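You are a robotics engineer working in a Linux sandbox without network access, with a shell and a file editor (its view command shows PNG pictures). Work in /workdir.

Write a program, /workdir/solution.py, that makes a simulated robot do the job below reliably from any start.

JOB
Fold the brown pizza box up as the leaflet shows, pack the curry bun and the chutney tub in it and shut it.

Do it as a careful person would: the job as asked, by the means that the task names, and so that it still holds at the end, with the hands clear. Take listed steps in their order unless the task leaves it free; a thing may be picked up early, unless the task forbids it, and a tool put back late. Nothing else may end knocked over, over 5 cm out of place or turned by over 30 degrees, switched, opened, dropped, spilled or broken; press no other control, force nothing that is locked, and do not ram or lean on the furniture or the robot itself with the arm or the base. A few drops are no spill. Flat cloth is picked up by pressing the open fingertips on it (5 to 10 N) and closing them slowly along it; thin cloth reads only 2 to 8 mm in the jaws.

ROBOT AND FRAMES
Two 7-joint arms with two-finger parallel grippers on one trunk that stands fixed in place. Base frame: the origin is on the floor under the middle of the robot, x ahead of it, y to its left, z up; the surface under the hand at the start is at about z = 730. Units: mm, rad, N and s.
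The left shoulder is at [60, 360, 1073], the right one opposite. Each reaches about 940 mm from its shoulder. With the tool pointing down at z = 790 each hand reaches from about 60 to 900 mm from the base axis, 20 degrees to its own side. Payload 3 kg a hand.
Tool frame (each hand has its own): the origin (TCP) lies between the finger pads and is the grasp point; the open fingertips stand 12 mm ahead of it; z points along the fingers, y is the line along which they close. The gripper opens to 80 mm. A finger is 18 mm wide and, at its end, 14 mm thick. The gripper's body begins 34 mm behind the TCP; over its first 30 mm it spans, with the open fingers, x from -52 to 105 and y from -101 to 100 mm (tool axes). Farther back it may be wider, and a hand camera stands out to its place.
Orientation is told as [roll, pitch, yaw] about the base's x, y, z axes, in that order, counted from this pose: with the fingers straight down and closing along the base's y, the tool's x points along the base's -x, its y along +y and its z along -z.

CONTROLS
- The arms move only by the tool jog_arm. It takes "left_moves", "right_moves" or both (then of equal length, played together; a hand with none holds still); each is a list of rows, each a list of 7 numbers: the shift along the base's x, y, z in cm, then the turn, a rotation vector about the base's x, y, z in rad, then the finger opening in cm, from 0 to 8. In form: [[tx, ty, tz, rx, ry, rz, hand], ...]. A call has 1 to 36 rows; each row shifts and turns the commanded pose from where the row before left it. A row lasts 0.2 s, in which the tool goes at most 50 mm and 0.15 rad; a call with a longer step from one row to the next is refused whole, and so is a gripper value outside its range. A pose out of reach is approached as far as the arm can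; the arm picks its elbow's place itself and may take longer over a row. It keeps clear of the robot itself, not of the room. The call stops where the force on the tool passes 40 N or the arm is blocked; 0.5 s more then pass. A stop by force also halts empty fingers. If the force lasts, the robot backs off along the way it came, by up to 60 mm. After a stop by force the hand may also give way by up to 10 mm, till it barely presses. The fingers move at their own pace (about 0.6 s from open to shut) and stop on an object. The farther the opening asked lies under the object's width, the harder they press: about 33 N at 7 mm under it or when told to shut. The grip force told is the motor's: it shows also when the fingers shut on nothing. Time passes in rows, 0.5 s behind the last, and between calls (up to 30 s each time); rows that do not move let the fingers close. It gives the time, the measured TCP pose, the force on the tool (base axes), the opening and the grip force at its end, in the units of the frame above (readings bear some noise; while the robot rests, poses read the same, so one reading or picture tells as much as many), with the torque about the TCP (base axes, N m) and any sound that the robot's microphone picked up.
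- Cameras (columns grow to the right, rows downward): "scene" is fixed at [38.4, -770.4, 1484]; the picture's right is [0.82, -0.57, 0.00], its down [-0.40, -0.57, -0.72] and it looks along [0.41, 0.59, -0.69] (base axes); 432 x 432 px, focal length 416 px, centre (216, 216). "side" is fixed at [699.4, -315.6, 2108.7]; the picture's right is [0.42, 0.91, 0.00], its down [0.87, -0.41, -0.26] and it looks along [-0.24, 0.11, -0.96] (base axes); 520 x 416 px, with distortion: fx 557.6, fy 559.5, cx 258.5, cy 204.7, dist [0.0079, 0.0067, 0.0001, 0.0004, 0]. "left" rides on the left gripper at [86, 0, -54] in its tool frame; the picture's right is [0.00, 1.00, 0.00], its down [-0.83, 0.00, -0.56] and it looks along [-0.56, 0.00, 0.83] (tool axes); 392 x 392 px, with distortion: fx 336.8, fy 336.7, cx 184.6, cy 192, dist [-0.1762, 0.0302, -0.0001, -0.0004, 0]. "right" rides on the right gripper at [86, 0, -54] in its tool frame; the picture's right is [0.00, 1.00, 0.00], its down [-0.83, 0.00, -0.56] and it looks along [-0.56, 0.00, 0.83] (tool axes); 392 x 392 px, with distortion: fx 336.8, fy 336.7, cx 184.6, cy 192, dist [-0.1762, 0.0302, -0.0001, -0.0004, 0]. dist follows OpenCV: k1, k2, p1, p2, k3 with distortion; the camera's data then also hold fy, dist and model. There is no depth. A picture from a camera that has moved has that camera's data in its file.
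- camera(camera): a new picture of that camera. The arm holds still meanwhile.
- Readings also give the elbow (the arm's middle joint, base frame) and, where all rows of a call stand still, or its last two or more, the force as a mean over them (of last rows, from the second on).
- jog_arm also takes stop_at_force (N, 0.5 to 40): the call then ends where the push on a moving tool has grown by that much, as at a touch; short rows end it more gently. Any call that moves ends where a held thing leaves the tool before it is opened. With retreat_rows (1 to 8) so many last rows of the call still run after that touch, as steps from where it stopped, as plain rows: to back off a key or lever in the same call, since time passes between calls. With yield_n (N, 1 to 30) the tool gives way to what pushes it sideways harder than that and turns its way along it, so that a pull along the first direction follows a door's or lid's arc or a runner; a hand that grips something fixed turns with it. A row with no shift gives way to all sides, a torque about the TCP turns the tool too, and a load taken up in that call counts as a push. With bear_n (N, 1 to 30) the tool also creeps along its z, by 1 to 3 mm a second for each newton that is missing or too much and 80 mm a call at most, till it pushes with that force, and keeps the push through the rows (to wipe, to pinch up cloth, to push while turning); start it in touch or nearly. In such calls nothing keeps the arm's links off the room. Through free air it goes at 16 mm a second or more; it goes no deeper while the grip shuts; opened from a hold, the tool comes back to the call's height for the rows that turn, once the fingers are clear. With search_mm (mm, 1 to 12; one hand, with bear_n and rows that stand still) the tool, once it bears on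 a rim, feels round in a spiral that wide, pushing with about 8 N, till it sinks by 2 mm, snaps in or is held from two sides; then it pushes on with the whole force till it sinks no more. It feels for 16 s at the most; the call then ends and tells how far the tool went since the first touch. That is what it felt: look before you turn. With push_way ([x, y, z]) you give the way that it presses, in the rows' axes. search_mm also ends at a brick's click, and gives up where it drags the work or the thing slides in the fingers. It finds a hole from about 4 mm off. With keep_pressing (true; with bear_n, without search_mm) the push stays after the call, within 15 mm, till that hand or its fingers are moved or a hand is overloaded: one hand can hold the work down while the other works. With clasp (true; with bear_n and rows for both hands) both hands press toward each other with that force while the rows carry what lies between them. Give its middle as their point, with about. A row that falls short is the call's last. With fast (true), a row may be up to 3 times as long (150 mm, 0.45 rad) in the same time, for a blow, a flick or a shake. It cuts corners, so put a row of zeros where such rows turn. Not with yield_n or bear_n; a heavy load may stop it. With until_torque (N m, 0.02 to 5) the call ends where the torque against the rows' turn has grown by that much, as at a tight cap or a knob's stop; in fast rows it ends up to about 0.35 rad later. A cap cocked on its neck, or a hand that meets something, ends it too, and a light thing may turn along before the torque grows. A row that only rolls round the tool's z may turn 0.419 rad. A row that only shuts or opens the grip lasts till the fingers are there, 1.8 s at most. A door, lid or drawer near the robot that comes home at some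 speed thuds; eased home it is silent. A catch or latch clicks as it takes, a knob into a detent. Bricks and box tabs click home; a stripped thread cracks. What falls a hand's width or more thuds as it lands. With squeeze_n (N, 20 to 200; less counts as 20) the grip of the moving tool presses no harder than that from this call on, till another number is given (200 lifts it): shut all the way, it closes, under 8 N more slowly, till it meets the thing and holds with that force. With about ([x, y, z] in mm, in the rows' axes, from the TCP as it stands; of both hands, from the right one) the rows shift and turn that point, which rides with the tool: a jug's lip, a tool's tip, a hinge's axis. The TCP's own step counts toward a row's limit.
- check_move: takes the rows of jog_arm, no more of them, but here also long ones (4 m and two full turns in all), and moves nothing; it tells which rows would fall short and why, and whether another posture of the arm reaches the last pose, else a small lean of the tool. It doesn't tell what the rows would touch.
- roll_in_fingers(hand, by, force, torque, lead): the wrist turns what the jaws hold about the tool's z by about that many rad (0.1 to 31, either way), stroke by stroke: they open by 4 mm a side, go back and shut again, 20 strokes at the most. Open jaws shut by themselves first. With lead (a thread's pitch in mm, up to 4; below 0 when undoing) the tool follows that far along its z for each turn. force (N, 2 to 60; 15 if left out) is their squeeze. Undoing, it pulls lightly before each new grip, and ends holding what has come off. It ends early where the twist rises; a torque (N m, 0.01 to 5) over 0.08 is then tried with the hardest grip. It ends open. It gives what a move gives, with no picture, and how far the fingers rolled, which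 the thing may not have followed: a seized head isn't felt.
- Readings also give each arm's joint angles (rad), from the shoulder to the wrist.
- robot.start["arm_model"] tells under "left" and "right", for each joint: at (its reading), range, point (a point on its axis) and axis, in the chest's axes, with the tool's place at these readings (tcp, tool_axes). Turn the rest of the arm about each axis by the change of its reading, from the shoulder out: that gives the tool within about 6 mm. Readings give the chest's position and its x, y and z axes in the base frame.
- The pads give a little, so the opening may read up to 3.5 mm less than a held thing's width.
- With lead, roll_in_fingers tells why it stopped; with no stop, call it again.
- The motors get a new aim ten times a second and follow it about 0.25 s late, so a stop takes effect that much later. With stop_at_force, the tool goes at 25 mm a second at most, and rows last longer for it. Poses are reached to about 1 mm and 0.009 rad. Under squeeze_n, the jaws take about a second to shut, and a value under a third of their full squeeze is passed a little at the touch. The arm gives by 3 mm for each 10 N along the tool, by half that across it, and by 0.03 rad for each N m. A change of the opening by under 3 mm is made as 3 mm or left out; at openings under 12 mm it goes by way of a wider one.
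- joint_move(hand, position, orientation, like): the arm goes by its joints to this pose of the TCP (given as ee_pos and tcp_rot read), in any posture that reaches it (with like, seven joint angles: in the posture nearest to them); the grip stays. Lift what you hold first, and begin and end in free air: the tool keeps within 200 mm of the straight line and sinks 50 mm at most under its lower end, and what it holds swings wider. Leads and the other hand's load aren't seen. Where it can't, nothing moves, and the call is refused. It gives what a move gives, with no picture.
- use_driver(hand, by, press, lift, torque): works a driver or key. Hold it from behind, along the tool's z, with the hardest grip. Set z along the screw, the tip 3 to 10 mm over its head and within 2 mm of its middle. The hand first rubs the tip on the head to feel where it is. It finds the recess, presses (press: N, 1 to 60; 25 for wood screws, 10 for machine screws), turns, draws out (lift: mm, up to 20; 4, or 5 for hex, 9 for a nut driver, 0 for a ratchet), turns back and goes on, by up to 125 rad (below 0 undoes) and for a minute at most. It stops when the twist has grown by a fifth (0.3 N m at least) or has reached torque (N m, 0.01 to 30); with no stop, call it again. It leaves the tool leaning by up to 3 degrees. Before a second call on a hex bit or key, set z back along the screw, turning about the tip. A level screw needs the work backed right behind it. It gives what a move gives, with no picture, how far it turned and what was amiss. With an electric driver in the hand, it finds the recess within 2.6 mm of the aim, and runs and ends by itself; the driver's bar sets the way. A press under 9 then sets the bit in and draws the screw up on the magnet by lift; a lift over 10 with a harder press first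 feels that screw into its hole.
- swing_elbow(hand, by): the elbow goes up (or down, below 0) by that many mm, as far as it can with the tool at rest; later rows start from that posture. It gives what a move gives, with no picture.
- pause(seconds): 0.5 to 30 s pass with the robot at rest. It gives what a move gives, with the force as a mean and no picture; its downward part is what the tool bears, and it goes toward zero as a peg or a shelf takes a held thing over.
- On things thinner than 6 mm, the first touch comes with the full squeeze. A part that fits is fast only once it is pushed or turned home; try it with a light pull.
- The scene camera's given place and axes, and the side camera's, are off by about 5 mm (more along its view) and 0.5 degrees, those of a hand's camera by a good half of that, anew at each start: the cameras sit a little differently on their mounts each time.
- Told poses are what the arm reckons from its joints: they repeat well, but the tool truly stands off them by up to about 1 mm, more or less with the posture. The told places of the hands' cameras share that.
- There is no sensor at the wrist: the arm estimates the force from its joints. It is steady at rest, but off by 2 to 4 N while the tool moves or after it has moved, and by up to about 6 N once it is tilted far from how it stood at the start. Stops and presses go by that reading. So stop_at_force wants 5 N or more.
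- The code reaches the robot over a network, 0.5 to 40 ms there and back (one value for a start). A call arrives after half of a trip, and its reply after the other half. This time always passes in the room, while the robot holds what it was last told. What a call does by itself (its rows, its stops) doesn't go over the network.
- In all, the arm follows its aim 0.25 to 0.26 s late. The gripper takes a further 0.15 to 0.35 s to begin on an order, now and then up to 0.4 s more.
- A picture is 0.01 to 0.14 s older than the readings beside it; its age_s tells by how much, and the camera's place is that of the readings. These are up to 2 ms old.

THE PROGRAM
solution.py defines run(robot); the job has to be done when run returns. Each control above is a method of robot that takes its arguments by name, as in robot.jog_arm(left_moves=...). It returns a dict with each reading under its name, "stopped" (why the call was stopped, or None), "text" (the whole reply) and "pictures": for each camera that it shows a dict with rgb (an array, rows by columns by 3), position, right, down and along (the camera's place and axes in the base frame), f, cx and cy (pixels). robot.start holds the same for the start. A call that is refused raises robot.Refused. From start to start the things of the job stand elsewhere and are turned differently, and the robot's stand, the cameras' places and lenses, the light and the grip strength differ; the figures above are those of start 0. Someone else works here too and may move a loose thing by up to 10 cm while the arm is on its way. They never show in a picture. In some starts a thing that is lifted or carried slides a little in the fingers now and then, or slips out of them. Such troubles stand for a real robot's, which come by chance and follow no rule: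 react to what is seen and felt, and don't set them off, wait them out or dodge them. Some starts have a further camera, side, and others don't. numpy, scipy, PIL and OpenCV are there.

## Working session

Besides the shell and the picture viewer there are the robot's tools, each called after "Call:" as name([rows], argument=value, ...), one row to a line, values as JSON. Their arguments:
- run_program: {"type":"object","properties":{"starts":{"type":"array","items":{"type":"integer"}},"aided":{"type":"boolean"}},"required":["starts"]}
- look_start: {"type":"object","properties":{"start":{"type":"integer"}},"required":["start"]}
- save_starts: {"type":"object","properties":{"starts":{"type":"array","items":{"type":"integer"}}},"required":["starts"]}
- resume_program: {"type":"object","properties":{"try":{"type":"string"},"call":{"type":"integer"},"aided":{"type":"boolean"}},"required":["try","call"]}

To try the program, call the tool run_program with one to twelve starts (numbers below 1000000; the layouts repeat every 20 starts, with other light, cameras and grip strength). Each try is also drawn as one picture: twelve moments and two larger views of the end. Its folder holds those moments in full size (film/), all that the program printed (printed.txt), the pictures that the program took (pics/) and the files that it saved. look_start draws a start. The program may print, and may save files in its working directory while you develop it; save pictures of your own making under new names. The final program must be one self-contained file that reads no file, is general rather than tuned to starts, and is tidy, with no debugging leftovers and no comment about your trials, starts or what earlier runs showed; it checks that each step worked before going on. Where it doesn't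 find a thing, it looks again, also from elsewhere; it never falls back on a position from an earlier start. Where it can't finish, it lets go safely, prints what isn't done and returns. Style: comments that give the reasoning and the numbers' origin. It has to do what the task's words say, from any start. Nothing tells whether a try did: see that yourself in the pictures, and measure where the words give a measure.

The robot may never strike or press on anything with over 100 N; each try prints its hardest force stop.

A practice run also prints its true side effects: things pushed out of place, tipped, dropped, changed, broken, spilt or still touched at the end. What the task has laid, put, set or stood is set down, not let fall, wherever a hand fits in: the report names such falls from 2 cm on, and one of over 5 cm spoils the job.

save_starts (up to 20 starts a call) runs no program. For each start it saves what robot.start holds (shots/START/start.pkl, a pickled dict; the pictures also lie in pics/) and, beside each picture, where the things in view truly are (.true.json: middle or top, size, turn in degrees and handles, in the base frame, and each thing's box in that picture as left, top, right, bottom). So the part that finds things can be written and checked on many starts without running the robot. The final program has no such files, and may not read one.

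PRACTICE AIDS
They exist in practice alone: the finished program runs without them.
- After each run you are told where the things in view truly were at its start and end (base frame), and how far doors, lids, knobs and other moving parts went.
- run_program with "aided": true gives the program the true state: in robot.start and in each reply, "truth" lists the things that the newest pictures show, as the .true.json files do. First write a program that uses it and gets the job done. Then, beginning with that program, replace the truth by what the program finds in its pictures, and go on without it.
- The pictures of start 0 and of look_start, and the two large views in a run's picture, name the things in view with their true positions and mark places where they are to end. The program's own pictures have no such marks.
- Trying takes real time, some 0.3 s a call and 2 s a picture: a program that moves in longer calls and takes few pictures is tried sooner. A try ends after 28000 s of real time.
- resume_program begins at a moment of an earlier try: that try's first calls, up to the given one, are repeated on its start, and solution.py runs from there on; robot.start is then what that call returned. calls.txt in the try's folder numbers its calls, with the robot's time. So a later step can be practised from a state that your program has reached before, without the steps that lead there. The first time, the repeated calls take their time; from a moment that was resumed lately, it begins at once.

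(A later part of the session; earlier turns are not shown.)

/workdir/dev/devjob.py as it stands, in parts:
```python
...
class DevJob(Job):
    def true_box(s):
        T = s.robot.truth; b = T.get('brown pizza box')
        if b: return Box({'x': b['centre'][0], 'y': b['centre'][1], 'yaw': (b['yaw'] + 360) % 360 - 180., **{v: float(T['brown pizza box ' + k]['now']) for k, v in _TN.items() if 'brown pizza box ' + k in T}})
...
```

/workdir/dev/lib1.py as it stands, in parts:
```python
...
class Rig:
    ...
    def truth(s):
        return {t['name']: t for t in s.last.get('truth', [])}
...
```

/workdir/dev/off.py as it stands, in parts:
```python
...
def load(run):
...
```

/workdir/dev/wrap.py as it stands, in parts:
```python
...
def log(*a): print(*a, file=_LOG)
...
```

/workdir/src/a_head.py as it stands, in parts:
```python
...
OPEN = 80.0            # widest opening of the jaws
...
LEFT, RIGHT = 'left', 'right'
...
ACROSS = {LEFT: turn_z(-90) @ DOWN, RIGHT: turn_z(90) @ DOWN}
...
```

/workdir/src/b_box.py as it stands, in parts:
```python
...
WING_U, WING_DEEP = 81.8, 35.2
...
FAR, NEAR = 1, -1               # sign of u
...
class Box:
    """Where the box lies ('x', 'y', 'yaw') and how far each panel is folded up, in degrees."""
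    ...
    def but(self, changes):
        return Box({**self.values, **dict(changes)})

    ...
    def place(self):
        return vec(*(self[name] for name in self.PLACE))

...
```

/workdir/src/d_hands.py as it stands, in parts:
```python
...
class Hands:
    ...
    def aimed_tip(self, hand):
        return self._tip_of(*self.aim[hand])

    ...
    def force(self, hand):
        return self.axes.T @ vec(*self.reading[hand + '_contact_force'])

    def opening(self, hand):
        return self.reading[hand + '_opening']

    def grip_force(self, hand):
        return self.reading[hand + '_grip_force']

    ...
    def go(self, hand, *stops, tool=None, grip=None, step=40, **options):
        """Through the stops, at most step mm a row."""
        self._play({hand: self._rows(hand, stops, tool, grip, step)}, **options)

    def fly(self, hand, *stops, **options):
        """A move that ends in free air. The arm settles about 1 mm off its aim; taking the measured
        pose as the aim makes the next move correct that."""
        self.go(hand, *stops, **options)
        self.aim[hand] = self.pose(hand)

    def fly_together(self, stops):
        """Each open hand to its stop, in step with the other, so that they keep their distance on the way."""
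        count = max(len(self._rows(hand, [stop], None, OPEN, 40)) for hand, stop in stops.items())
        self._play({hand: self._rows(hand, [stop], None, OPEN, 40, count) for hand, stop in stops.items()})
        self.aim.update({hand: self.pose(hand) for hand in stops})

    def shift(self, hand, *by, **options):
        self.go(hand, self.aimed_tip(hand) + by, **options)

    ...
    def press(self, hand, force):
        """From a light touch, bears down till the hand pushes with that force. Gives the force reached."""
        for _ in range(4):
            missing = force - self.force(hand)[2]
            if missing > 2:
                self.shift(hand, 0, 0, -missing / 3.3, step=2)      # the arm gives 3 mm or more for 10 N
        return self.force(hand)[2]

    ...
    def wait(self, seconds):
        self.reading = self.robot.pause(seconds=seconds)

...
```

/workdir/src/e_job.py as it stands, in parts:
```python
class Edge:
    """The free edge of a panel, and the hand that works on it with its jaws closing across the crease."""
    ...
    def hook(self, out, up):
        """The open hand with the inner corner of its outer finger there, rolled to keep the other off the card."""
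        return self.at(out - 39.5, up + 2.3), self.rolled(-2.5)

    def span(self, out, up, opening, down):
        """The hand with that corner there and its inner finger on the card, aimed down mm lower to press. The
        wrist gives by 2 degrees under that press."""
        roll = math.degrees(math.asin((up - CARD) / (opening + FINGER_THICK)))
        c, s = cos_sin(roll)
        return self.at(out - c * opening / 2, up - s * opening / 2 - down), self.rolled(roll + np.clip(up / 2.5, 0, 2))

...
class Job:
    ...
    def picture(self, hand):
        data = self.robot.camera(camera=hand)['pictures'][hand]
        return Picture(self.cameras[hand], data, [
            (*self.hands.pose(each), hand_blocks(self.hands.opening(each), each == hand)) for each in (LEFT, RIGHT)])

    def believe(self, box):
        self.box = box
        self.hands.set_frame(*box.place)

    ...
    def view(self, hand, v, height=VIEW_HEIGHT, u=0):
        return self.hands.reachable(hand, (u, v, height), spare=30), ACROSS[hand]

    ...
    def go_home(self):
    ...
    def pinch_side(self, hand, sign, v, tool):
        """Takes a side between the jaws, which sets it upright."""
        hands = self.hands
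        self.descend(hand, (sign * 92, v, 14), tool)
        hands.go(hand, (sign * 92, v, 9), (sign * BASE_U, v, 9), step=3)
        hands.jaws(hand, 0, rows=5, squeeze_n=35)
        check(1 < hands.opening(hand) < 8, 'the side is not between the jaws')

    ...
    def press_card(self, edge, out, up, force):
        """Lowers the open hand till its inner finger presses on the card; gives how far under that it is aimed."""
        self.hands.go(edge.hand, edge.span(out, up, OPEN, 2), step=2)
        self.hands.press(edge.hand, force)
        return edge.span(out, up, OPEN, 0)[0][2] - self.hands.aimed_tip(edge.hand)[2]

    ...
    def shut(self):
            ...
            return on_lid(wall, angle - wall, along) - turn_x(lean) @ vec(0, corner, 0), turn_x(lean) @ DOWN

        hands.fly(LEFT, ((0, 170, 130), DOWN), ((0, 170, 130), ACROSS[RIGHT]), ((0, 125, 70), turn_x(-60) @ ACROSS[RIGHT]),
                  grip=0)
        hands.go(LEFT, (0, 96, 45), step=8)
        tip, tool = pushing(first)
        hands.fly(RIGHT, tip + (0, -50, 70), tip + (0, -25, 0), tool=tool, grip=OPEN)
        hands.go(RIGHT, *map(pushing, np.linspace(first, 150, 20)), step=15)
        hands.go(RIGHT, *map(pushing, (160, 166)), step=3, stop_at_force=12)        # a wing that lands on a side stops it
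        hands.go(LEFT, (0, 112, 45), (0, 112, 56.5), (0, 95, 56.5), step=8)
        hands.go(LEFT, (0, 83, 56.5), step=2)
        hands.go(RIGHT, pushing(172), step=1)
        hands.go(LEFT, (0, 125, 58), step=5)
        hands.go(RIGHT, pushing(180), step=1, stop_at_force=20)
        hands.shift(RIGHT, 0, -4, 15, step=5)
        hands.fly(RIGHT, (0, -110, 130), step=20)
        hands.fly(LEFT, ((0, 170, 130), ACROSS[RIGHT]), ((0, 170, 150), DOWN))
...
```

Call:
run_program(starts=[3,13], aided=true)

```text
start 3: the program ran to its end; ended at 132 s after 71 calls; force stops 0; side effects: none; picture: runs/081_start3/film.png
truly, at the start (base frame, mm): brown pizza box middle [376.0, -83.0, 731.0], turned 171.0 degrees; curry bun middle [407.0, 176.0, 757.0], turned 140.0 degrees; brown pizza box inside top [376.0, -85.0, 733.0], turned 171.0 degrees; chutney tub middle [478.0, 260.0, 757.0], turned 140.0 degrees; pizza box leaflet middle [676.0, -199.0, 863.0], turned -96.0 degrees; serving board middle [433.0, 206.0, 736.0], turned 140.0 degrees; brown pizza box left back ear middle [465.0, -211.0, 731.0], turned to 0.0 degrees (shut 90.0, open 0.0); brown pizza box left side middle [483.0, -100.0, 731.0], turned to -0.0 degrees (shut 90.0, open 0.0); brown pizza box left lid wing middle [438.0, -320.0, 731.0], turned to 0.0 degrees (shut 90.0, open 0.0); brown pizza box inner wall middle [401.0, 78.0, 731.0], turned to 0.0 degrees (shut 90.0, open 0.0); brown pizza box wall top middle [398.0, 54.0, 731.0], turned to -0.0 degrees (shut 90.0, open 0.0); hand mill leaflet middle [927.0, -370.0, 863.0], turned -90.0 degrees; brown pizza box front wall middle [394.0, 29.0, 732.0], turned to -0.0 degrees (shut 90.0, open 0.0); brown pizza box back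 wall middle [358.0, -195.0, 731.0], turned to 0.0 degrees (shut 90.0, open 0.0); brown pizza box left front ear middle [501.0, 14.0, 732.0], turned to -0.0 degrees (shut 90.0, open 0.0); brown pizza box right front ear middle [287.0, 48.0, 732.0], turned to -0.0 degrees (shut 90.0, open 0.0)
truly, at the end (base frame, mm): brown pizza box middle [441.0, -91.0, 731.0], turned 176.0 degrees; curry bun middle [431.0, 170.0, 757.0], turned 149.0 degrees; brown pizza box inside top [441.0, -92.0, 733.0], turned 176.0 degrees; chutney tub middle [487.0, 264.0, 757.0], turned 149.0 degrees; brown pizza box right front ear middle [342.0, 31.0, 738.0], turned to -0.0 degrees (shut 90.0, open 0.0); brown pizza box lid flap middle [420.0, -415.0, 731.0], turned to 0.0 degrees (shut 90.0, open 0.0); brown pizza box lid middle [427.0, -311.0, 732.0], turned to -0.0 degrees (shut 90.0, open 0.0); brown pizza box wall top middle [450.0, 47.0, 732.0], turned to -0.0 degrees (shut 90.0, open 0.0); brown pizza box front wall middle [448.0, 23.0, 732.0], turned to 0.0 degrees (shut 90.0, open 0.0); brown pizza box inner wall middle [452.0, 72.0, 732.0], turned to -0.0 degrees (shut 90.0, open 0.0); brown pizza box right lid wing middle [329.0, -308.0, 732.0], turned to 0.1 degrees (shut 90.0, open 0.0); brown pizza box right side middle [334.0, -84.0, 738.0], turned to 17.0 degrees (shut 90.0, open 0.0); brown pizza box left lid wing middle [525.0, -321.0, 732.0], turned to 0.0 degrees (shut 90.0, open 0.0); serving board middle [451.0, 203.0, 736.0], turned 149.0 degrees; brown pizza box back wall middle [434.0, -204.0, 732.0], turned to 0.0 degrees (shut 90.0, open 0.0); brown pizza box right back ear middle [327.0, -196.0, 738.0], turned to 0.0 degrees (shut 90.0, open 0.0)
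truly, parts that move: brown pizza box left back ear turns from 90 (shut) to 0 (open) degrees: 0 at the start, 0 to 0.3 on the way, 0.3 at the end; brown pizza box left side turns from 90 (shut) to 0 (open) degrees: -0 at the start, -0 to 0.6 on the way, 0.6 at the end; brown pizza box left lid wing turns from 90 (shut) to 0 (open) degrees: 0 at the start, 0 to 0 on the way, 0 at the end; brown pizza box inner wall turns from 90 (shut) to 0 (open) degrees: 0 at the start, -0.1 to 0 on the way, -0 at the end; brown pizza box wall top turns from 90 (shut) to 0 (open) degrees: -0 at the start, -0.1 to -0 on the way, -0 at the end; brown pizza box front wall turns from 90 (shut) to 0 (open) degrees: -0 at the start, -0 to -0 on the way, 0 at the end; brown pizza box back wall turns from 90 (shut) to 0 (open) degrees: 0 at the start, 0 to 0.1 on the way, 0 at the end; brown pizza box left front ear turns from 90 (shut) to 0 (open) degrees: -0 at the start, -0 to 0.2 on the way, 0.2 at the end
Could not fold the near side up: the box is not seen where it was
Could not fold the near side up: the box is not seen where it was
Not done: fold the near side up; move the blank to free room; fold the far side up; study; near wing; flap; far wing

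start 13: the program ran to its end; ended at 552 s after 381 calls; force stops 18, the hardest at 54 N; side effects: bun box left back ear is still touched; picture: runs/081_start13/film.png
truly, at the start (base frame, mm): brown pizza box middle [510.0, -41.0, 731.0], turned 143.0 degrees; curry bun middle [637.0, 252.0, 757.0], turned -70.0 degrees; brown pizza box inside top [509.0, -42.0, 733.0], turned 143.0 degrees; chutney tub middle [533.0, 215.0, 756.0], turned -70.0 degrees; brown pizza box left side middle [596.0, -106.0, 731.0], turned to 0.0 degrees (shut 90.0, open 0.0); brown pizza box left back ear middle [527.0, -196.0, 731.0], turned to 0.0 degrees (shut 90.0, open 0.0); pizza box leaflet middle [807.0, -156.0, 863.0], turned -87.0 degrees; brown pizza box left front ear middle [666.0, -15.0, 731.0], turned to -0.0 degrees (shut 90.0, open 0.0); brown pizza box back wall middle [441.0, -131.0, 731.0], turned to -0.0 degrees (shut 90.0, open 0.0); serving board middle [599.0, 238.0, 736.0], turned -70.0 degrees; brown pizza box front wall middle [579.0, 49.0, 731.0], turned to -0.0 degrees (shut 90.0, open 0.0); brown pizza box wall top middle [594.0, 69.0, 731.0], turned to -0.0 degrees (shut 90.0, open 0.0); brown pizza box right side middle [424.0, 25.0, 731.0], turned to 0.0 degrees (shut 90.0, open 0.0); brown pizza box inner wall middle [609.0, 88.0, 731.0], turned to 0.0 degrees (shut 90.0, open 0.0); brown pizza box left lid wing middle [452.0, -279.0, 731.0], turned to 0.0 degrees (shut 90.0, open 0.0); brown pizza box right back ear middle [356.0, -65.0, 731.0], turned to 0.0 degrees (shut 90.0, open 0.0)
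truly, at the end (base frame, mm): brown pizza box middle [194.0, 35.0, 149.0], turned -26.0 degrees; curry bun middle [637.0, 252.0, 757.0], turned -70.0 degrees; brown pizza box inside top [192.0, 34.0, 149.0], turned -26.0 degrees; chutney tub middle [533.0, 215.0, 756.0], turned -70.0 degrees; serving board middle [599.0, 238.0, 736.0], turned -70.0 degrees
truly, parts that move: brown pizza box left side turns from 90 (shut) to 0 (open) degrees: 0 at the start, 0 to 135 on the way, 79.7 at the end; brown pizza box left back ear turns from 90 (shut) to 0 (open) degrees: 0 at the start, -1.4 to 0.5 on the way, -1 at the end; brown pizza box left front ear turns from 90 (shut) to 0 (open) degrees: -0 at the start, -1.5 to 0.9 on the way, -1.1 at the end; brown pizza box back wall turns from 90 (shut) to 0 (open) degrees: -0 at the start, -0.2 to 0.2 on the way, -0 at the end; brown pizza box front wall turns from 90 (shut) to 0 (open) degrees: -0 at the start, -0 to 0.7 on the way, 0.1 at the end; brown pizza box wall top turns from 90 (shut) to 0 (open) degrees: -0 at the start, -0.1 to -0 on the way, -0 at the end; brown pizza box right side turns from 90 (shut) to 0 (open) degrees: 0 at the start, 0 to 134.7 on the way, 79.4 at the end; brown pizza box inner wall turns from 90 (shut) to 0 (open) degrees: 0 at the start, 0 to 0 on the way, -0 at the end
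Could not fold the near side up: stopped in row 18 (left hand): the force on the tool passed its limit at 40 N (the readings are from after the stop); the commanded pose is now the measured one
The left hand could not draw back: stopped in row 1 (left hand): the force on the tool passed its limit at 40 N (the readings are from after the stop); the commanded pose is now the measured one
The left hand could not draw back: stopped in row 1 (left hand): the force on the tool passed its limit at 40 N (the readings are from after the stop); the commanded pose is now the measured one
Could not fold the far side up: the box is not seen where it was
Could not study: right hand out of reach, approached as far as the arm can: row 1 (row 1: the arm would meet the other arm; short by 8.0 mm and 0.0 rad)
The right hand could not draw back: right hand out of reach, approached as far as the arm can: row 1 (row 1: the arm would meet the other arm; short by 16.0 mm and 0.0 rad)
The right hand could not draw back: right hand out of reach, approached as far as the arm can: row 1 (row 1: the arm would meet the other arm; short by 18.0 mm and 0.0 rad)
Could not study: stopped in row 3 (right hand): the force on the tool passed its limit at 54 N (the readings are from after the stop) (hand on the other arm); the commanded pose is now the measured one
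The right hand could not draw back: stopped in row 3 (right hand): the force on the tool passed its limit at 48 N (the readings are from after the stop) (hand on the other arm); the commanded pose is now the measured one
Not done: study; near wing; flap; far wing
```

```bash
cd /workdir && ./lg 081_start3 'fold_over|press|descend|pinch_up|fit|!!' 190 | sed -n 3,30p; echo;  ./lg 081_start13 'fold_over|press|descend|pinch_up|fit|!!|==|@@|let_go|wait' 190 | sed -n 3,125p
```

```text
[20] descend L(-97.1 -0.3 9.5) F(-2 -2 1)
[23] press_card L(-88.5 0.2 2.1) F(-3 1 6)
[24] press L(-88.5 0.2 2.0) F(-3 6 19)
[25] press L(-88.5 0.2 2.0) F(-3 6 22)
[26] pinch_up L(-95.0 -0.9 17.6) F(-9 1 21) g49.9/10.6N Rs=39
[27] pinch_up L(-108.3 0.2 16.9) F(-3 -1 -0) Rs=15
    fit 0.98 0.4s err(0.0 -1.0 0.2) Rs 16/15
[32] descend L(-96.1 0.3 9.9) F(-2 -0 2)
[33] fold_over L(-86.9 -0.3 3.6) F(-4 3 0)
[34] press_card L(-87.1 -0.4 2.5) F(-6 1 8) Rs=13
[35] press L(-87.0 -0.4 2.0) F(-7 4 15)
[36] fold_over L(-62.2 -1.0 14.5) F(-9 2 10) Rs=17 box<401 -86 731 -8/0> bun<416 173 757 143/0> tub<482 261 757 143/0>
[38] fold_over L(-78.0 -1.9 17.9) F(-3 -2 14) box<406 -88 731 -7/0> bun<418 173 757 144/0>
[39] fold_over L(-79.8 0.2 20.4) F(-2 -0 1)
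[40] fold_over L(-84.1 0.3 45.0) F(-3 -1 0)
    fit 0.24 0.8s err(-30.3 -0.7 -1.8) Rs 16/17
!! fold the near side up Failed('the box is not seen where it was')
    fit 0.97 0.2s err(-0.4 -0.5 -0.3)
    fit 0.99 0.3s err(-0.5 -1.1 -0.3)
[57] descend L(-95.0 1.4 10.0) F(-2 -0 -2)
[58] fold_over L(-87.2 -1.0 3.8) F(-4 1 1)
[59] press_card L(-86.6 -0.9 2.7) F(-4 2 8) tub<483 262 757 145/0>
[60] press L(-86.6 -1.1 2.2) F(-6 5 16) Rs=14
[61] fold_over L(-62.5 -1.4 13.6) F(-8 0 11) Rs=17 box<435 -90 731 -4/0> bun<428 170 757 148/0> tub<486 263 757 148/0>
[63] fold_over L(-78.9 -2.9 17.0) F(-2 -3 13) box<441 -91 731 -4/0> bun<431 170 757 149/0>
[64] fold_over L(-79.4 -0.3 18.6) F(-1 -1 1)
[65] fold_over L(-84.4 -0.4 43.9) F(-2 0 -2)
    fit 0.20 0.8s err(-35.7 0.5 -3.3) Rs 19/17

== fold the near side up t=17 elbows [array([ 324.,  397., 1262.]), array([ 115., -330., 1394.])]
    fit 0.91 0.3s err(-1.5 0.9 -0.3)
[20] descend L(-97.5 -0.9 9.6) F(-0 1 -1)
[23] press_card L(-88.4 1.4 2.1) F(1 1 3)
[24] press L(-88.3 1.3 1.9) F(-4 2 20)
[25] press L(-88.3 1.3 1.9) F(-5 2 22)
[26] pinch_up L(-87.9 1.6 2.1) F(-1 -0 -0) box<513 -44 731 -38/0> STOP stopped in row 2 (left hand): the force on the tool passed its limit at 40 N (the readings are from after the 
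[27] pinch_up L(-88.0 1.2 16.1) F(-1 0 -2) box<520 -50 732 -39/0>
    fit 0.91 0.4s err(-2.0 1.0 0.3) Rs -0/0
[32] descend L(-96.8 -0.5 10.3) F(-0 -0 -1)
[35] press_card L(-88.5 0.3 2.4) F(2 1 4)
[36] press L(-88.3 0.3 2.2) F(-1 2 18)
[37] press L(-88.3 0.3 2.1) F(-2 2 21)
[38] pinch_up L(-93.5 -0.1 17.4) F(-5 1 24) g50.3/14.1N Rs=39
[39] pinch_up L(-109.5 0.8 16.8) F(-0 1 -2) Rs=16
    fit 0.90 0.5s err(-0.9 0.7 0.4) Rs 15/16
[44] descend L(-95.2 -0.6 10.6) F(-2 0 1)
[45] fold_over L(-87.4 0.9 3.6) F(-2 0 0)
[46] press_card L(-87.0 0.5 2.6) F(-4 -1 6)
[47] press L(-86.6 0.5 2.1) F(-7 0 12)
[48] press L(-86.5 0.5 2.1) F(-6 1 15)
[49] fold_over L(-62.7 0.3 19.9) F(-1 1 4) Rs=31 box<554 -80 731 -39/0> STOP stopped in row 18 (left hand): the force on the tool passed its limit at 40 N (the readings are from after the
!! fold the near side up Failed('stopped in row 18 (left hand): the force on the tool passed its limit at 40 N (the readings are from after the stop); the commanded pose is now the measured 
[50] let_go L(-61.6 -0.7 25.8) F(1 3 -1) box<563 -89 731 -38/0> STOP stopped in row 1 (left hand): the force on the tool passed its limit at 40 N (the readings are from after the 
[51] let_go L(-60.7 -1.2 28.7) F(1 2 2) box<569 -94 732 -37/0> STOP stopped in row 1 (left hand): the force on the tool passed its limit at 40 N (the readings are from after the 
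[52] let_go R(37.1 -245.0 169.6) F(-2 -0 -1) Rs=28
    fit 0.96 0.3s err(-1.6 1.4 0.6)
    fit 0.96 0.3s err(-1.3 -0.1 0.7)
[63] descend L(-93.6 0.5 10.1) F(-2 0 -0)
[64] fold_over L(-85.6 -0.7 3.6) F(-1 0 -1)
[65] press_card L(-84.8 -0.6 2.5) F(-2 -1 3)
[66] press L(-84.4 -0.6 2.1) F(-3 1 11)
[67] press L(-84.4 -0.6 2.1) F(-5 -0 14)
[68] press L(-84.4 -0.6 2.1) F(-5 -0 14)
[69] press L(-84.3 -0.6 2.0) F(-6 -0 16)
[70] fold_over L(-60.1 -0.4 14.2) F(-6 1 16) Rs=135 box<567 -92 731 -36/0>
[71] wait L(-59.2 -0.7 14.2) F(-4 1 16)
[72] fold_over L(-77.0 -1.1 12.9) F(-1 -1 14) Rs=80 box<571 -96 731 -36/0>
[73] fold_over L(-79.8 -0.0 16.5) F(-0 0 -3)
[74] fold_over L(-84.2 0.1 41.6) F(-1 0 -2)
    fit 0.93 0.8s err(-1.5 0.3 -0.1) Rs 77/80
== move the blank to free room t=120 elbows [array([ 297.,  395., 1295.]), array([  48., -356., 1399.])]
[79] descend L(-92.4 -0.3 13.9) F(-0 1 1)
    fit 0.96 0.3s err(-1.1 -0.6 0.6)
== fold the far side up t=136 elbows [array([ 227.,  371., 1353.]), array([  86., -367., 1398.])]
    fit 0.96 0.3s err(-0.8 -0.7 0.5)
[92] descend L(96.4 -0.7 10.3) F(-1 -1 -2)
[95] press_card L(90.6 -0.4 2.2) F(-3 -0 5)
[96] press L(90.6 -0.3 2.1) F(-7 6 17)
[97] press L(90.6 -0.4 2.1) F(-7 7 20)
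[98] press L(90.6 -0.4 2.1) F(-8 7 22)
[99] pinch_up L(94.0 -0.2 2.4) F(-2 1 2) box<448 -75 731 1/0> STOP stopped in row 4 (left hand): the force on the tool passed its limit at 40 N (the readings are from after the 
[100] pinch_up L(93.6 -0.6 17.3) F(0 0 -3) box<440 -76 732 2/0>
    fit 0.83 0.5s err(-0.9 -0.5 -0.0) Ls 1/1
[105] descend L(97.0 0.1 9.7) F(-1 -1 0)
[108] press_card L(90.4 0.1 2.2) F(-3 2 6)
[109] press L(90.4 0.1 2.1) F(-5 6 15)
[110] press L(90.4 0.1 2.1) F(-7 8 20)
[111] press L(90.5 0.1 2.1) F(-8 8 22)
[112] pinch_up L(92.0 -0.9 2.1) F(-1 0 0) box<437 -78 731 2/0> STOP stopped in row 4 (left hand): the force on the tool passed its limit at 40 N (the readings are from after the 
[113] pinch_up L(92.9 -1.0 17.7) F(-1 1 -2)
    fit 0.81 0.5s err(-1.6 0.2 0.5) Ls -0/0
[118] descend L(96.8 -0.3 9.8) F(0 -0 -1)
[121] press_card L(89.5 -0.2 2.3) F(-4 3 4)
[122] press L(89.6 -0.2 2.1) F(-8 7 16)
[123] press L(89.6 -0.3 2.1) F(-9 8 19)
[124] press L(89.6 -0.3 2.1) F(-10 9 21)
[125] pinch_up L(94.6 -2.2 6.4) F(-1 0 -0) box<437 -80 731 2/0> STOP stopped in row 7 (left hand): the force on the tool passed its limit at 40 N (the readings are from after the 
[126] pinch_up L(94.3 -2.0 21.7) F(-2 1 -2)
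    fit 0.81 0.5s err(-1.3 -0.4 0.6) Ls 1/1
[131] descend L(97.5 0.3 9.7) F(-0 -0 -2)
[134] press_card L(89.7 -0.9 2.2) F(-5 2 4)
[135] press L(89.7 -1.0 2.1) F(-7 7 16)
[136] press L(89.7 -1.0 2.1) F(-8 8 20)
[137] pinch_up L(97.1 -1.9 18.1) F(2 2 17) g48.6/10.2N Ls=39
[138] pinch_up L(108.9 -0.4 17.4) F(-2 -0 -1) Ls=16
    fit 0.79 0.5s err(-0.9 0.2 -0.2) Ls 15/16
[143] descend L(95.0 -0.3 11.0) F(0 -0 -1)
[144] fold_over L(87.3 0.3 3.6) F(0 -1 -2) box<433 -81 732 3/0>
[145] press_card L(87.7 -0.4 2.7) F(-1 1 4)
[146] press L(87.8 -0.6 2.4) F(-0 2 10)
[147] press L(87.9 -0.7 2.2) F(-1 4 14) g79.9/1.2N
[148] fold_over L(64.9 -1.5 13.9) F(4 3 13) Ls=29 box<398 -88 731 5/0>
[149] wait L(64.1 -1.6 13.7) F(2 2 13)
[150] fold_over L(80.4 -2.5 18.2) F(-1 2 17) Ls=25 box<392 -89 731 6/0>
[151] fold_over L(79.8 -0.5 20.5) F(-1 -1 -1)
[152] fold_over L(84.3 -0.7 45.2) F(-1 0 -3)
    fit 0.34 0.8s err(43.6 2.6 -3.2) Ls 15/25
!! fold the far side up Failed('the box is not seen where it was')
[157] let_go L(79.9 130.2 170.0) F(-0 -0 -3)
[158] let_go R(-0.1 -300.4 169.5) F(0 -0 1)
    fit 0.85 0.3s err(-0.6 2.2 0.1)
    fit 0.79 0.3s err(-1.3 -0.4 0.1)
[169] descend L(94.2 -0.9 10.4) F(0 -0 -1)
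[170] fold_over L(86.2 0.1 3.3) F(-0 1 -1)
[171] press_card L(86.9 -0.2 1.7) F(1 -0 3)
[172] press L(86.9 -0.1 1.2) F(-1 2 10)
[173] press L(86.9 -0.1 1.2) F(-2 3 13)
[174] press L(86.9 -0.1 1.2) F(-2 4 16)
[175] fold_over L(65.0 -0.7 13.7) F(6 -0 18) Ls=135 box<395 -89 731 6/0>
[176] wait L(64.0 -0.7 13.7) F(4 -1 18)
[177] fold_over L(80.4 -1.3 14.0) F(-4 3 17) Ls=80 box<388 -90 731 6/0>
[178] fold_over L(79.8 0.2 17.2) F(-1 1 -2)
[179] fold_over L(83.9 0.2 42.3) F(0 1 -1)
    fit 0.73 0.9s err(-0.9 0.5 0.7) Ls 77/80
== study t=296 elbows [array([  90.,  207., 1360.]), array([  59., -373., 1399.])]
    fit 0.72 0.3s err(-0.8 -0.1 0.6)
[187] descend R(84.3 -234.9 22.4) F(0 0 -0)
@@ p22in --0/g0 F(-3 22) d2 stopped in row 4 *
@@ p18 --0/g0 F(-7 19) d0 stopped in row 4 *
@@ p18in --0/g0 F(-1 17) d1 stopped in row 4 *
@@ p18hov --2/g2 F(-3 16) d2 
@@ p22hov OK6/g8 F(-4 22) d3 
@@ p18sq --0/g0 F(-4 19) d2 stopped in row 3 *
@@ p15push --2/g1 F(4 15) d4 
@@ late --2/g0 F(-5 11) d4 stopped in row 5 *
@@ p22in --1/g0 F(-2 22) d3 stopped in row 5 *
@@ p18 OK8/g8 F(-8 16) d1 
@@ p18in --2/g1 F(-2 18) d3 
@@ p18hov OK6/g9 F(-4 17) d2 
@@ p22hov --1/g0 F(-5 22) d2 stopped in row 2 *
@@ p18sq OK8/g11 F(-3 18) d0 
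@@ p15push --2/g0 F(2 14) d4 
```

```bash
cd /workdir && ./lg 081_start13 '@@|!!|==' 150 | tail -16; ./lg 081_start13 . 230 | tail -42 | cut -c1-190; ./lg 081_start13 '_attempt' 170 | sed -n 1,24p
```

```text
@@ p18 OK8/g8 F(-8 16) d1 
@@ p18in --2/g1 F(-2 18) d3 
@@ p18hov OK6/g9 F(-4 17) d2 
@@ p22hov --1/g0 F(-5 22) d2 stopped in row 2 *
@@ p18sq OK8/g11 F(-3 18) d0 
@@ p15push --2/g0 F(2 14) d4 
@@ late --2/g2 F(-4 11) d3 
@@ p22in OK9/g11 F(-3 22) d2 
@@ p18 --1/g0 F(-8 19) d1 stopped in row 3 *
@@ p18in --1/g1 F(-2 17) d2 
@@ p18hov --1/g2 F(-1 16) d3 
@@ p22hov --1/g0 F(-2 22) d4 stopped in row 5 *
@@ p18sq --1/g0 F(-7 18) d181 
@@ p15push ERR right hand out of reach, approached as far as the arm can: row 17 (row 17: the a
@@ late ERR right hand out of reach, approached as far as the arm can: row 1 (row 1: the arm
!! study Failed('right hand out of reach, approached as far as the arm can: row 1 (row 1: the arm would meet the other arm; short by 8.0 mm and 0.0 ra
[347] logged R(76.0 -234.9 2.9) F(0 1 0)
[348] logged R(76.9 -234.6 2.1) F(-2 0 11)
[349] logged R(76.9 -234.6 2.0) F(-1 -2 16)
[350] logged R(79.1 -234.5 4.5) F(-6 2 17) g64.3/1.7N box<350 -67 732 -14/0>
[351] logged R(81.3 -234.7 3.7) F(-3 0 8)
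[352] logged R(80.9 -235.1 9.6) F(-1 0 -1)
@@ p18hov --1/g2 F(-1 16) d3 
[353] logged R(85.4 -235.4 10.6) F(-1 1 1)
[354] logged R(83.3 -234.9 2.3) F(-2 -0 6)
[355] logged R(74.6 -235.0 2.8) F(2 0 1)
[356] logged R(75.7 -235.3 2.1) F(-2 -3 10)
[357] logged R(75.8 -235.3 1.9) F(-2 -5 22)
[358] logged R(79.3 -234.8 2.8) F(1 -0 2) box<348 -66 732 -15/0> STOP stopped in row 5 (right hand): the force on the tool passed its limit at 40 N (the readings are from after the
[359] logged R(79.7 -235.3 10.8) F(-0 1 0) box<344 -66 738 -16/25>
@@ p22hov --1/g0 F(-2 22) d4 stopped in row 5 *
[360] logged R(84.7 -234.8 10.0) F(-1 -0 -1) box<194 35 149 154/117> | heard: thud
[361] logged R(84.1 -235.4 2.2) F(-2 1 7)
[362] logged R(75.5 -234.9 3.0) F(-0 -0 1)
[363] logged R(77.1 -235.1 1.6) F(-4 0 6)
[364] logged R(76.8 -235.0 0.8) F(-4 -1 14)
[365] logged R(76.9 -235.1 0.7) F(-7 0 18)
[366] logged R(80.8 -235.3 -1.7) F(-3 1 4)
[367] logged R(81.0 -235.4 2.1) F(-1 -0 1)
[368] logged R(81.2 -235.3 9.5) F(-0 0 0)
@@ p18sq --1/g0 F(-7 18) d181 
[369] logged R(-102.0 -3.5 9.3) F(2 1 -1) SHORT row 17 (row 17: the arm would meet the other arm; short by 20.0 mm and 0.087 rad)
@@ p15push ERR right hand out of reach, approached as far as the arm can: row 17 (row 17: the a
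[370] logged R(-101.9 -3.5 18.9) F(0 0 1)
[371] logged R(-101.8 -3.6 19.0) F(0 0 1) SHORT row 1 (row 1: the arm would meet the other arm; short by 20.0 mm and 0.087 rad)
@@ late ERR right hand out of reach, approached as far as the arm can: row 1 (row 1: the arm
[372] logged R(-101.9 -1.9 27.3) F(-1 2 -8)
[373] rise L(-137.5 -116.3 174.7) F(2 -4 14) R(-102.0 0.6 32.9) F(-2 3 -18) SHORT row 1 (row 1: the arm would meet the other arm; short by 8.0 mm and 0.0 rad)
!! study Failed('right hand out of reach, approached as far as the arm can: row 1 (row 1: the arm would meet the other arm; short by 8.0 mm and 0.0 rad)')
[374] let_go L(-137.2 -116.3 178.8) F(0 -4 9) R(-102.2 -1.0 35.7) F(0 2 -12)
[375] let_go L(-136.9 -116.3 177.9) F(1 -3 11) R(-102.1 -0.4 35.1) F(1 3 -13)
[376] let_go L(-137.3 -116.0 179.0) F(1 -4 14) R(-101.7 0.6 37.2) F(-1 3 -16) SHORT row 1 (row 1: the arm would meet the other arm; short by 16.0 mm and 0.0 rad)
[377] let_go L(-137.3 -116.1 178.9) F(1 -4 14) R(-101.8 0.6 37.2) F(-1 3 -16) SHORT row 1 (row 1: the arm would meet the other arm; short by 18.0 mm and 0.0 rad)
[378] go_home L(366.5 78.9 193.9) F(-0 4 4) R(281.1 -16.9 58.8) F(-2 -4 -3) STOP stopped in row 3 (right hand): the force on the tool passed its limit at 54 N (the readings are from after th
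[379] let_go L(368.1 78.2 192.7) F(-2 1 -1)
[380] let_go R(278.9 -25.1 80.1) F(0 0 -4) STOP stopped in row 3 (right hand): the force on the tool passed its limit at 48 N (the readings are from after the | the right wrist leant on some
[381] let_go L(372.3 77.8 218.4) F(3 16 21) R(275.1 -34.5 102.0) F(-2 2 -17) | the right wrist leant on something, up to 20 N
real time 935 s
```

View /workdir/runs/081_start13/film.png

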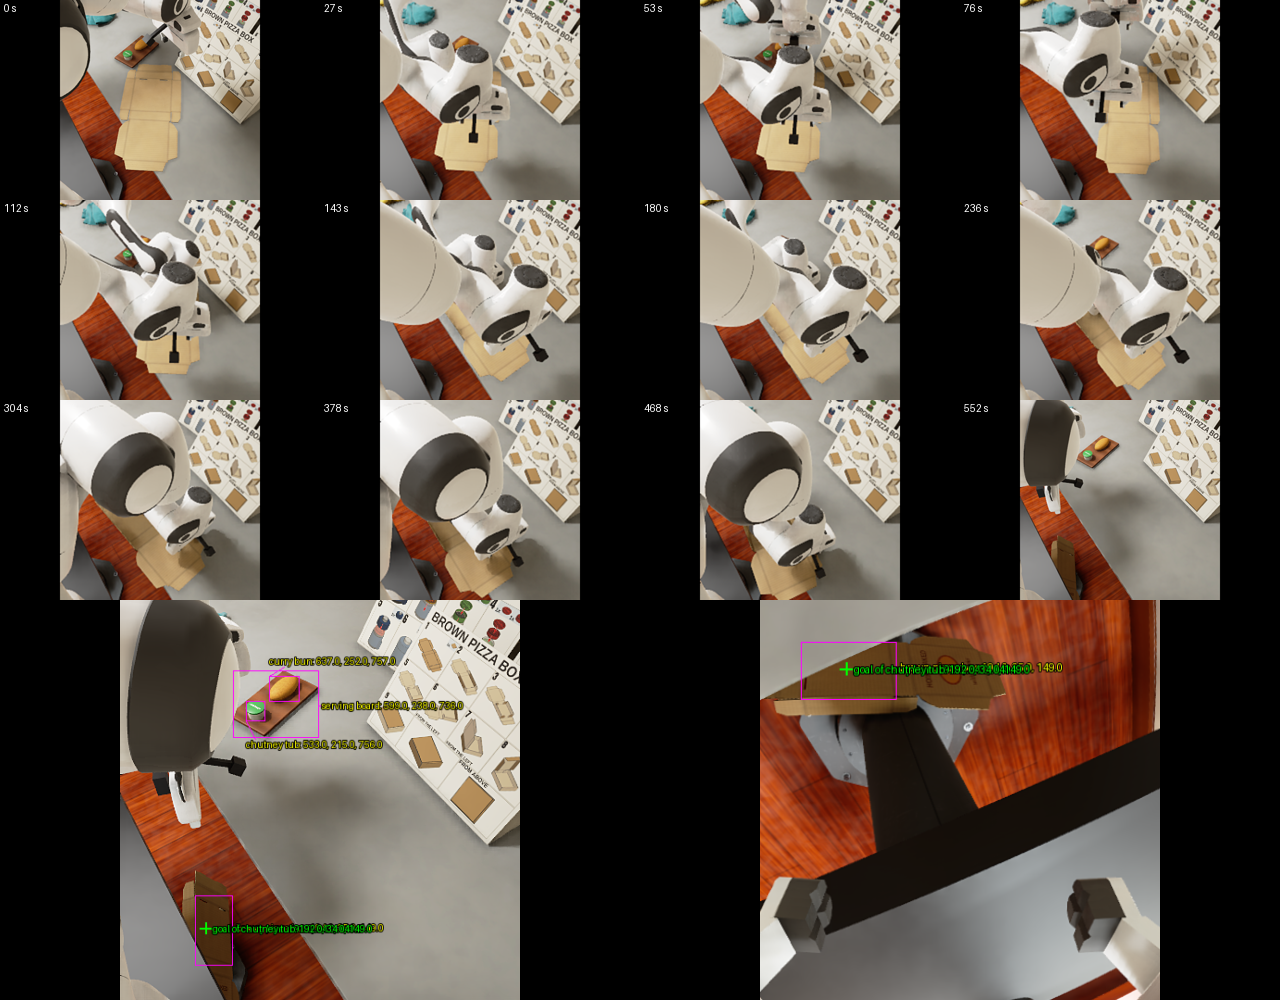

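```bash
cd /workdir; python3 - <<'EOF'
import json,glob
for s in range(20):
    T={}
    for f in glob.glob(f'shots/{s}/pics/*.true.json')+glob.glob(f'shots/{s}/*.true.json'):
        d=json.load(open(f)); d=d if isinstance(d,list) else d.get('things',d)
        for t in d: T[t['name']]=t
    g=lambda n:(T[n]['centre'][:2], T[n]['yaw']) if n in T else None
    b=g('brown pizza box'); 
    print(s, b and (b[0], (b[1]+360)%360-180), 'board', g('serving board'), 'leaf', g('pizza box leaflet'))
EOF
cat runs/081_start13/calls.txt | sed -n 26,28p | cut -c1-600
```

```text
0 ([393.0, -231.0], 3.0) board ([483.0, 142.0], 24.0) leaf ([713.0, -348.0], -89.0)
1 ([466.0, -11.0], -33.0) board ([557.0, 285.0], -68.0) leaf ([742.0, -170.0], -90.0)
2 ([469.0, -206.0], 10.0) board ([472.0, 203.0], 120.0) leaf ([776.0, -152.0], -94.0)
3 ([376.0, -83.0], -9.0) board ([433.0, 206.0], 140.0) leaf ([676.0, -199.0], -96.0)
4 ([441.0, -192.0], -3.0) board ([628.0, 136.0], 141.0) leaf ([787.0, -308.0], -98.0)
5 ([444.0, -151.0], -18.0) board ([418.0, 125.0], 144.0) leaf ([707.0, -298.0], -89.0)
6 ([565.0, -227.0], -39.0) board ([609.0, 148.0], 1.0) leaf None
7 ([524.0, -155.0], -1.0) board ([550.0, 239.0], 77.0) leaf ([757.0, -209.0], -92.0)
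8 ([419.0, -156.0], -8.0) board ([481.0, 120.0], 104.0) leaf ([738.0, -152.0], -84.0)
9 ([463.0, -157.0], -3.0) board ([485.0, 153.0], -74.0) leaf ([732.0, -244.0], -98.0)
10 ([353.0, -227.0], 3.0) board ([409.0, 89.0], -122.0) leaf ([675.0, -271.0], -92.0)
11 ([431.0, -168.0], 12.0) board ([471.0, 185.0], -77.0) leaf ([684.0, -182.0], -84.0)
12 ([425.0, -134.0], -3.0) board ([427.0, 152.0], 112.0) leaf ([728.0, -242.0], -90.0)
13 ([510.0, -41.0], -37.0) board ([599.0, 238.0], -70.0) leaf ([807.0, -156.0], -87.0)
14 ([469.0, -190.0], 15.0) board None leaf ([748.0, -197.0], -91.0)
15 ([417.0, -200.0], 6.0) board ([372.0, 144.0], 101.0) leaf ([673.0, -322.0], -95.0)
16 ([411.0, -132.0], -10.0) board ([479.0, 147.0], -58.0) leaf ([719.0, -248.0], -93.0)
17 ([453.0, -222.0], 11.0) board ([549.0, 141.0], 145.0) leaf ([752.0, -274.0], -82.0)
18 ([423.0, 32.0], 2.0) board ([487.0, 310.0], 120.0) leaf ([665.0, -155.0], -92.0)
19 ([424.0, -155.0], 28.0) board ([480.0, 118.0], -110.0) leaf ([762.0, -167.0], -89.0)
26 30.6 s jog_arm
27 31.8 s jog_arm
28 33.1 s jog_arm
```

```bash
cd /workdir && cat > tmp/study2.py <<'EOF'

def _setup(self):
    self.robot.truth.update({t['name']: t for t in self.robot.start['truth']})
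    self.believe(Box(zip(Box.PLACE, self.true_box().place))); self.go_home()
    self.hands.fly_together({LEFT: self.view(LEFT, 170), RIGHT: self.view(RIGHT, -300)}); self.picture(RIGHT)
    self.spot = self.box.place[:2]
def _sync(self):
    self.believe(self.box.but(zip(Box.PLACE, self.true_box().place)))
def _try(f):
    try: f(); return 'ok'
    except Failed as e: return 'STOP ' + str(e)[11:18] + str(e)[30:90].replace('the force on the tool', 'F')
def _noedge(self):
    H = self.hands
    def down(N):
        H.fly(RIGHT, (0, -200, 8), grip=OPEN, tool=ACROSS[RIGHT]); H.go(RIGHT, (0, -200, 4), (0, -200, 1), step=2); H.press(RIGHT, N); return H.force(RIGHT)
    def up(): H.shift(RIGHT, 0, 0, 16, step=6); _sync(self)
    for by in (12, -12):
        F = down(20); p = self.true_box().place
        r = _try(lambda: H.shift(RIGHT, by, 0, 0, step=1.5)); F1 = H.force(RIGHT); H.wait(3)
        log('@@ drag', by, F, F1, H.force(RIGHT), self.true_box().place - p, r); up()
    for N, kw in ((22, {}), (32, {}), (32, {'squeeze_n': 20}), (15, {'stop_at_force': 6}), (15, {'stop_at_force': 12}), (15, {'stop_at_force': 6, 'squeeze_n': 20}), (22, {'bear_n': 22})):
        out = []
        for _ in range(3):
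            F = down(N); tip = H.aimed_tip(RIGHT)
            out.append('%.0f ' % np.linalg.norm(F) + _try(lambda: H.go(RIGHT, *[tip + (0, 0.05 * i, 0) for i in range(1, 7)], grip=76.5 - 3.1 * np.arange(6), **{'squeeze_n': 200, **kw})) + ' g%.0f/%.0f' % (H.opening(RIGHT), H.grip_force(RIGHT)))
            up()
        log('@@ close', N, kw, out)
def _edge(self, variants, rounds):
    H = self.hands
    for r in range(rounds):
        for name, (N, lag, hover, squeeze) in variants.items():
            out = []
            for sign in (FAR, NEAR):
                _sync(self); p = self.box.place
                edge = Edge(('wing', sign), RIGHT, (sign * WING_U, -200), (sign, 0), WING_DEEP); depth = edge.depth
                H.fly(RIGHT, edge.hook(depth + 7, 10), grip=OPEN, step=25)
                H.go(RIGHT, *[edge.hook(depth + 6, up) for up in (2.5, 0.5)], edge.hook(depth - 1, 0.5), step=2.5)
                down = self.press_card(edge, depth - 1, hover, N); F = H.force(RIGHT)
                grips = 76.5 - 3.1 * np.arange(5)
                res = _try(lambda: H.go(RIGHT, *[edge.span(depth - 1, hover, min(g + lag, OPEN), down) for g in grips], grip=grips, squeeze_n=squeeze))
                out.append('F(%.0f %.0f %.0f) %s F(%.0f %.0f %.0f) g%.0f d%.0f' % (F @ edge.outward, F[1], F[2], res[:12], H.force(RIGHT) @ edge.outward, *H.force(RIGHT)[1:], H.grip_force(RIGHT), sign * (self.true_box().place - p)[0]))
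                H.shift(RIGHT, 0, 0, down + 8, step=6)
            log('@@', name, ' | '.join(out))
def _exp(self):
    x = self.box['x']
    if x > 455: _noedge(self)
    elif x > 435: _edge(self, {'lag7': (22, 7, 0, 200), 'lag2': (22, 2, 0, 200), 'lag7hov': (22, 7, 2.0, 200), 'lag2hov': (22, 2, 2.0, 200)}, 3)
    else: _edge(self, {'lag7sq': (22, 7, 0, 20), 'lag2sq': (22, 2, 0, 20), 'lag7hovsq': (22, 7, 2.0, 20), 'lag2hovsq': (22, 2, 2.0, 20)}, 3)
Job.steps = lambda self: [('setup', lambda: _setup(self)), ('exp', lambda: _exp(self))]
EOF
./mk tries=1 extra=tmp/study2.py
```

```text
(no output)
```

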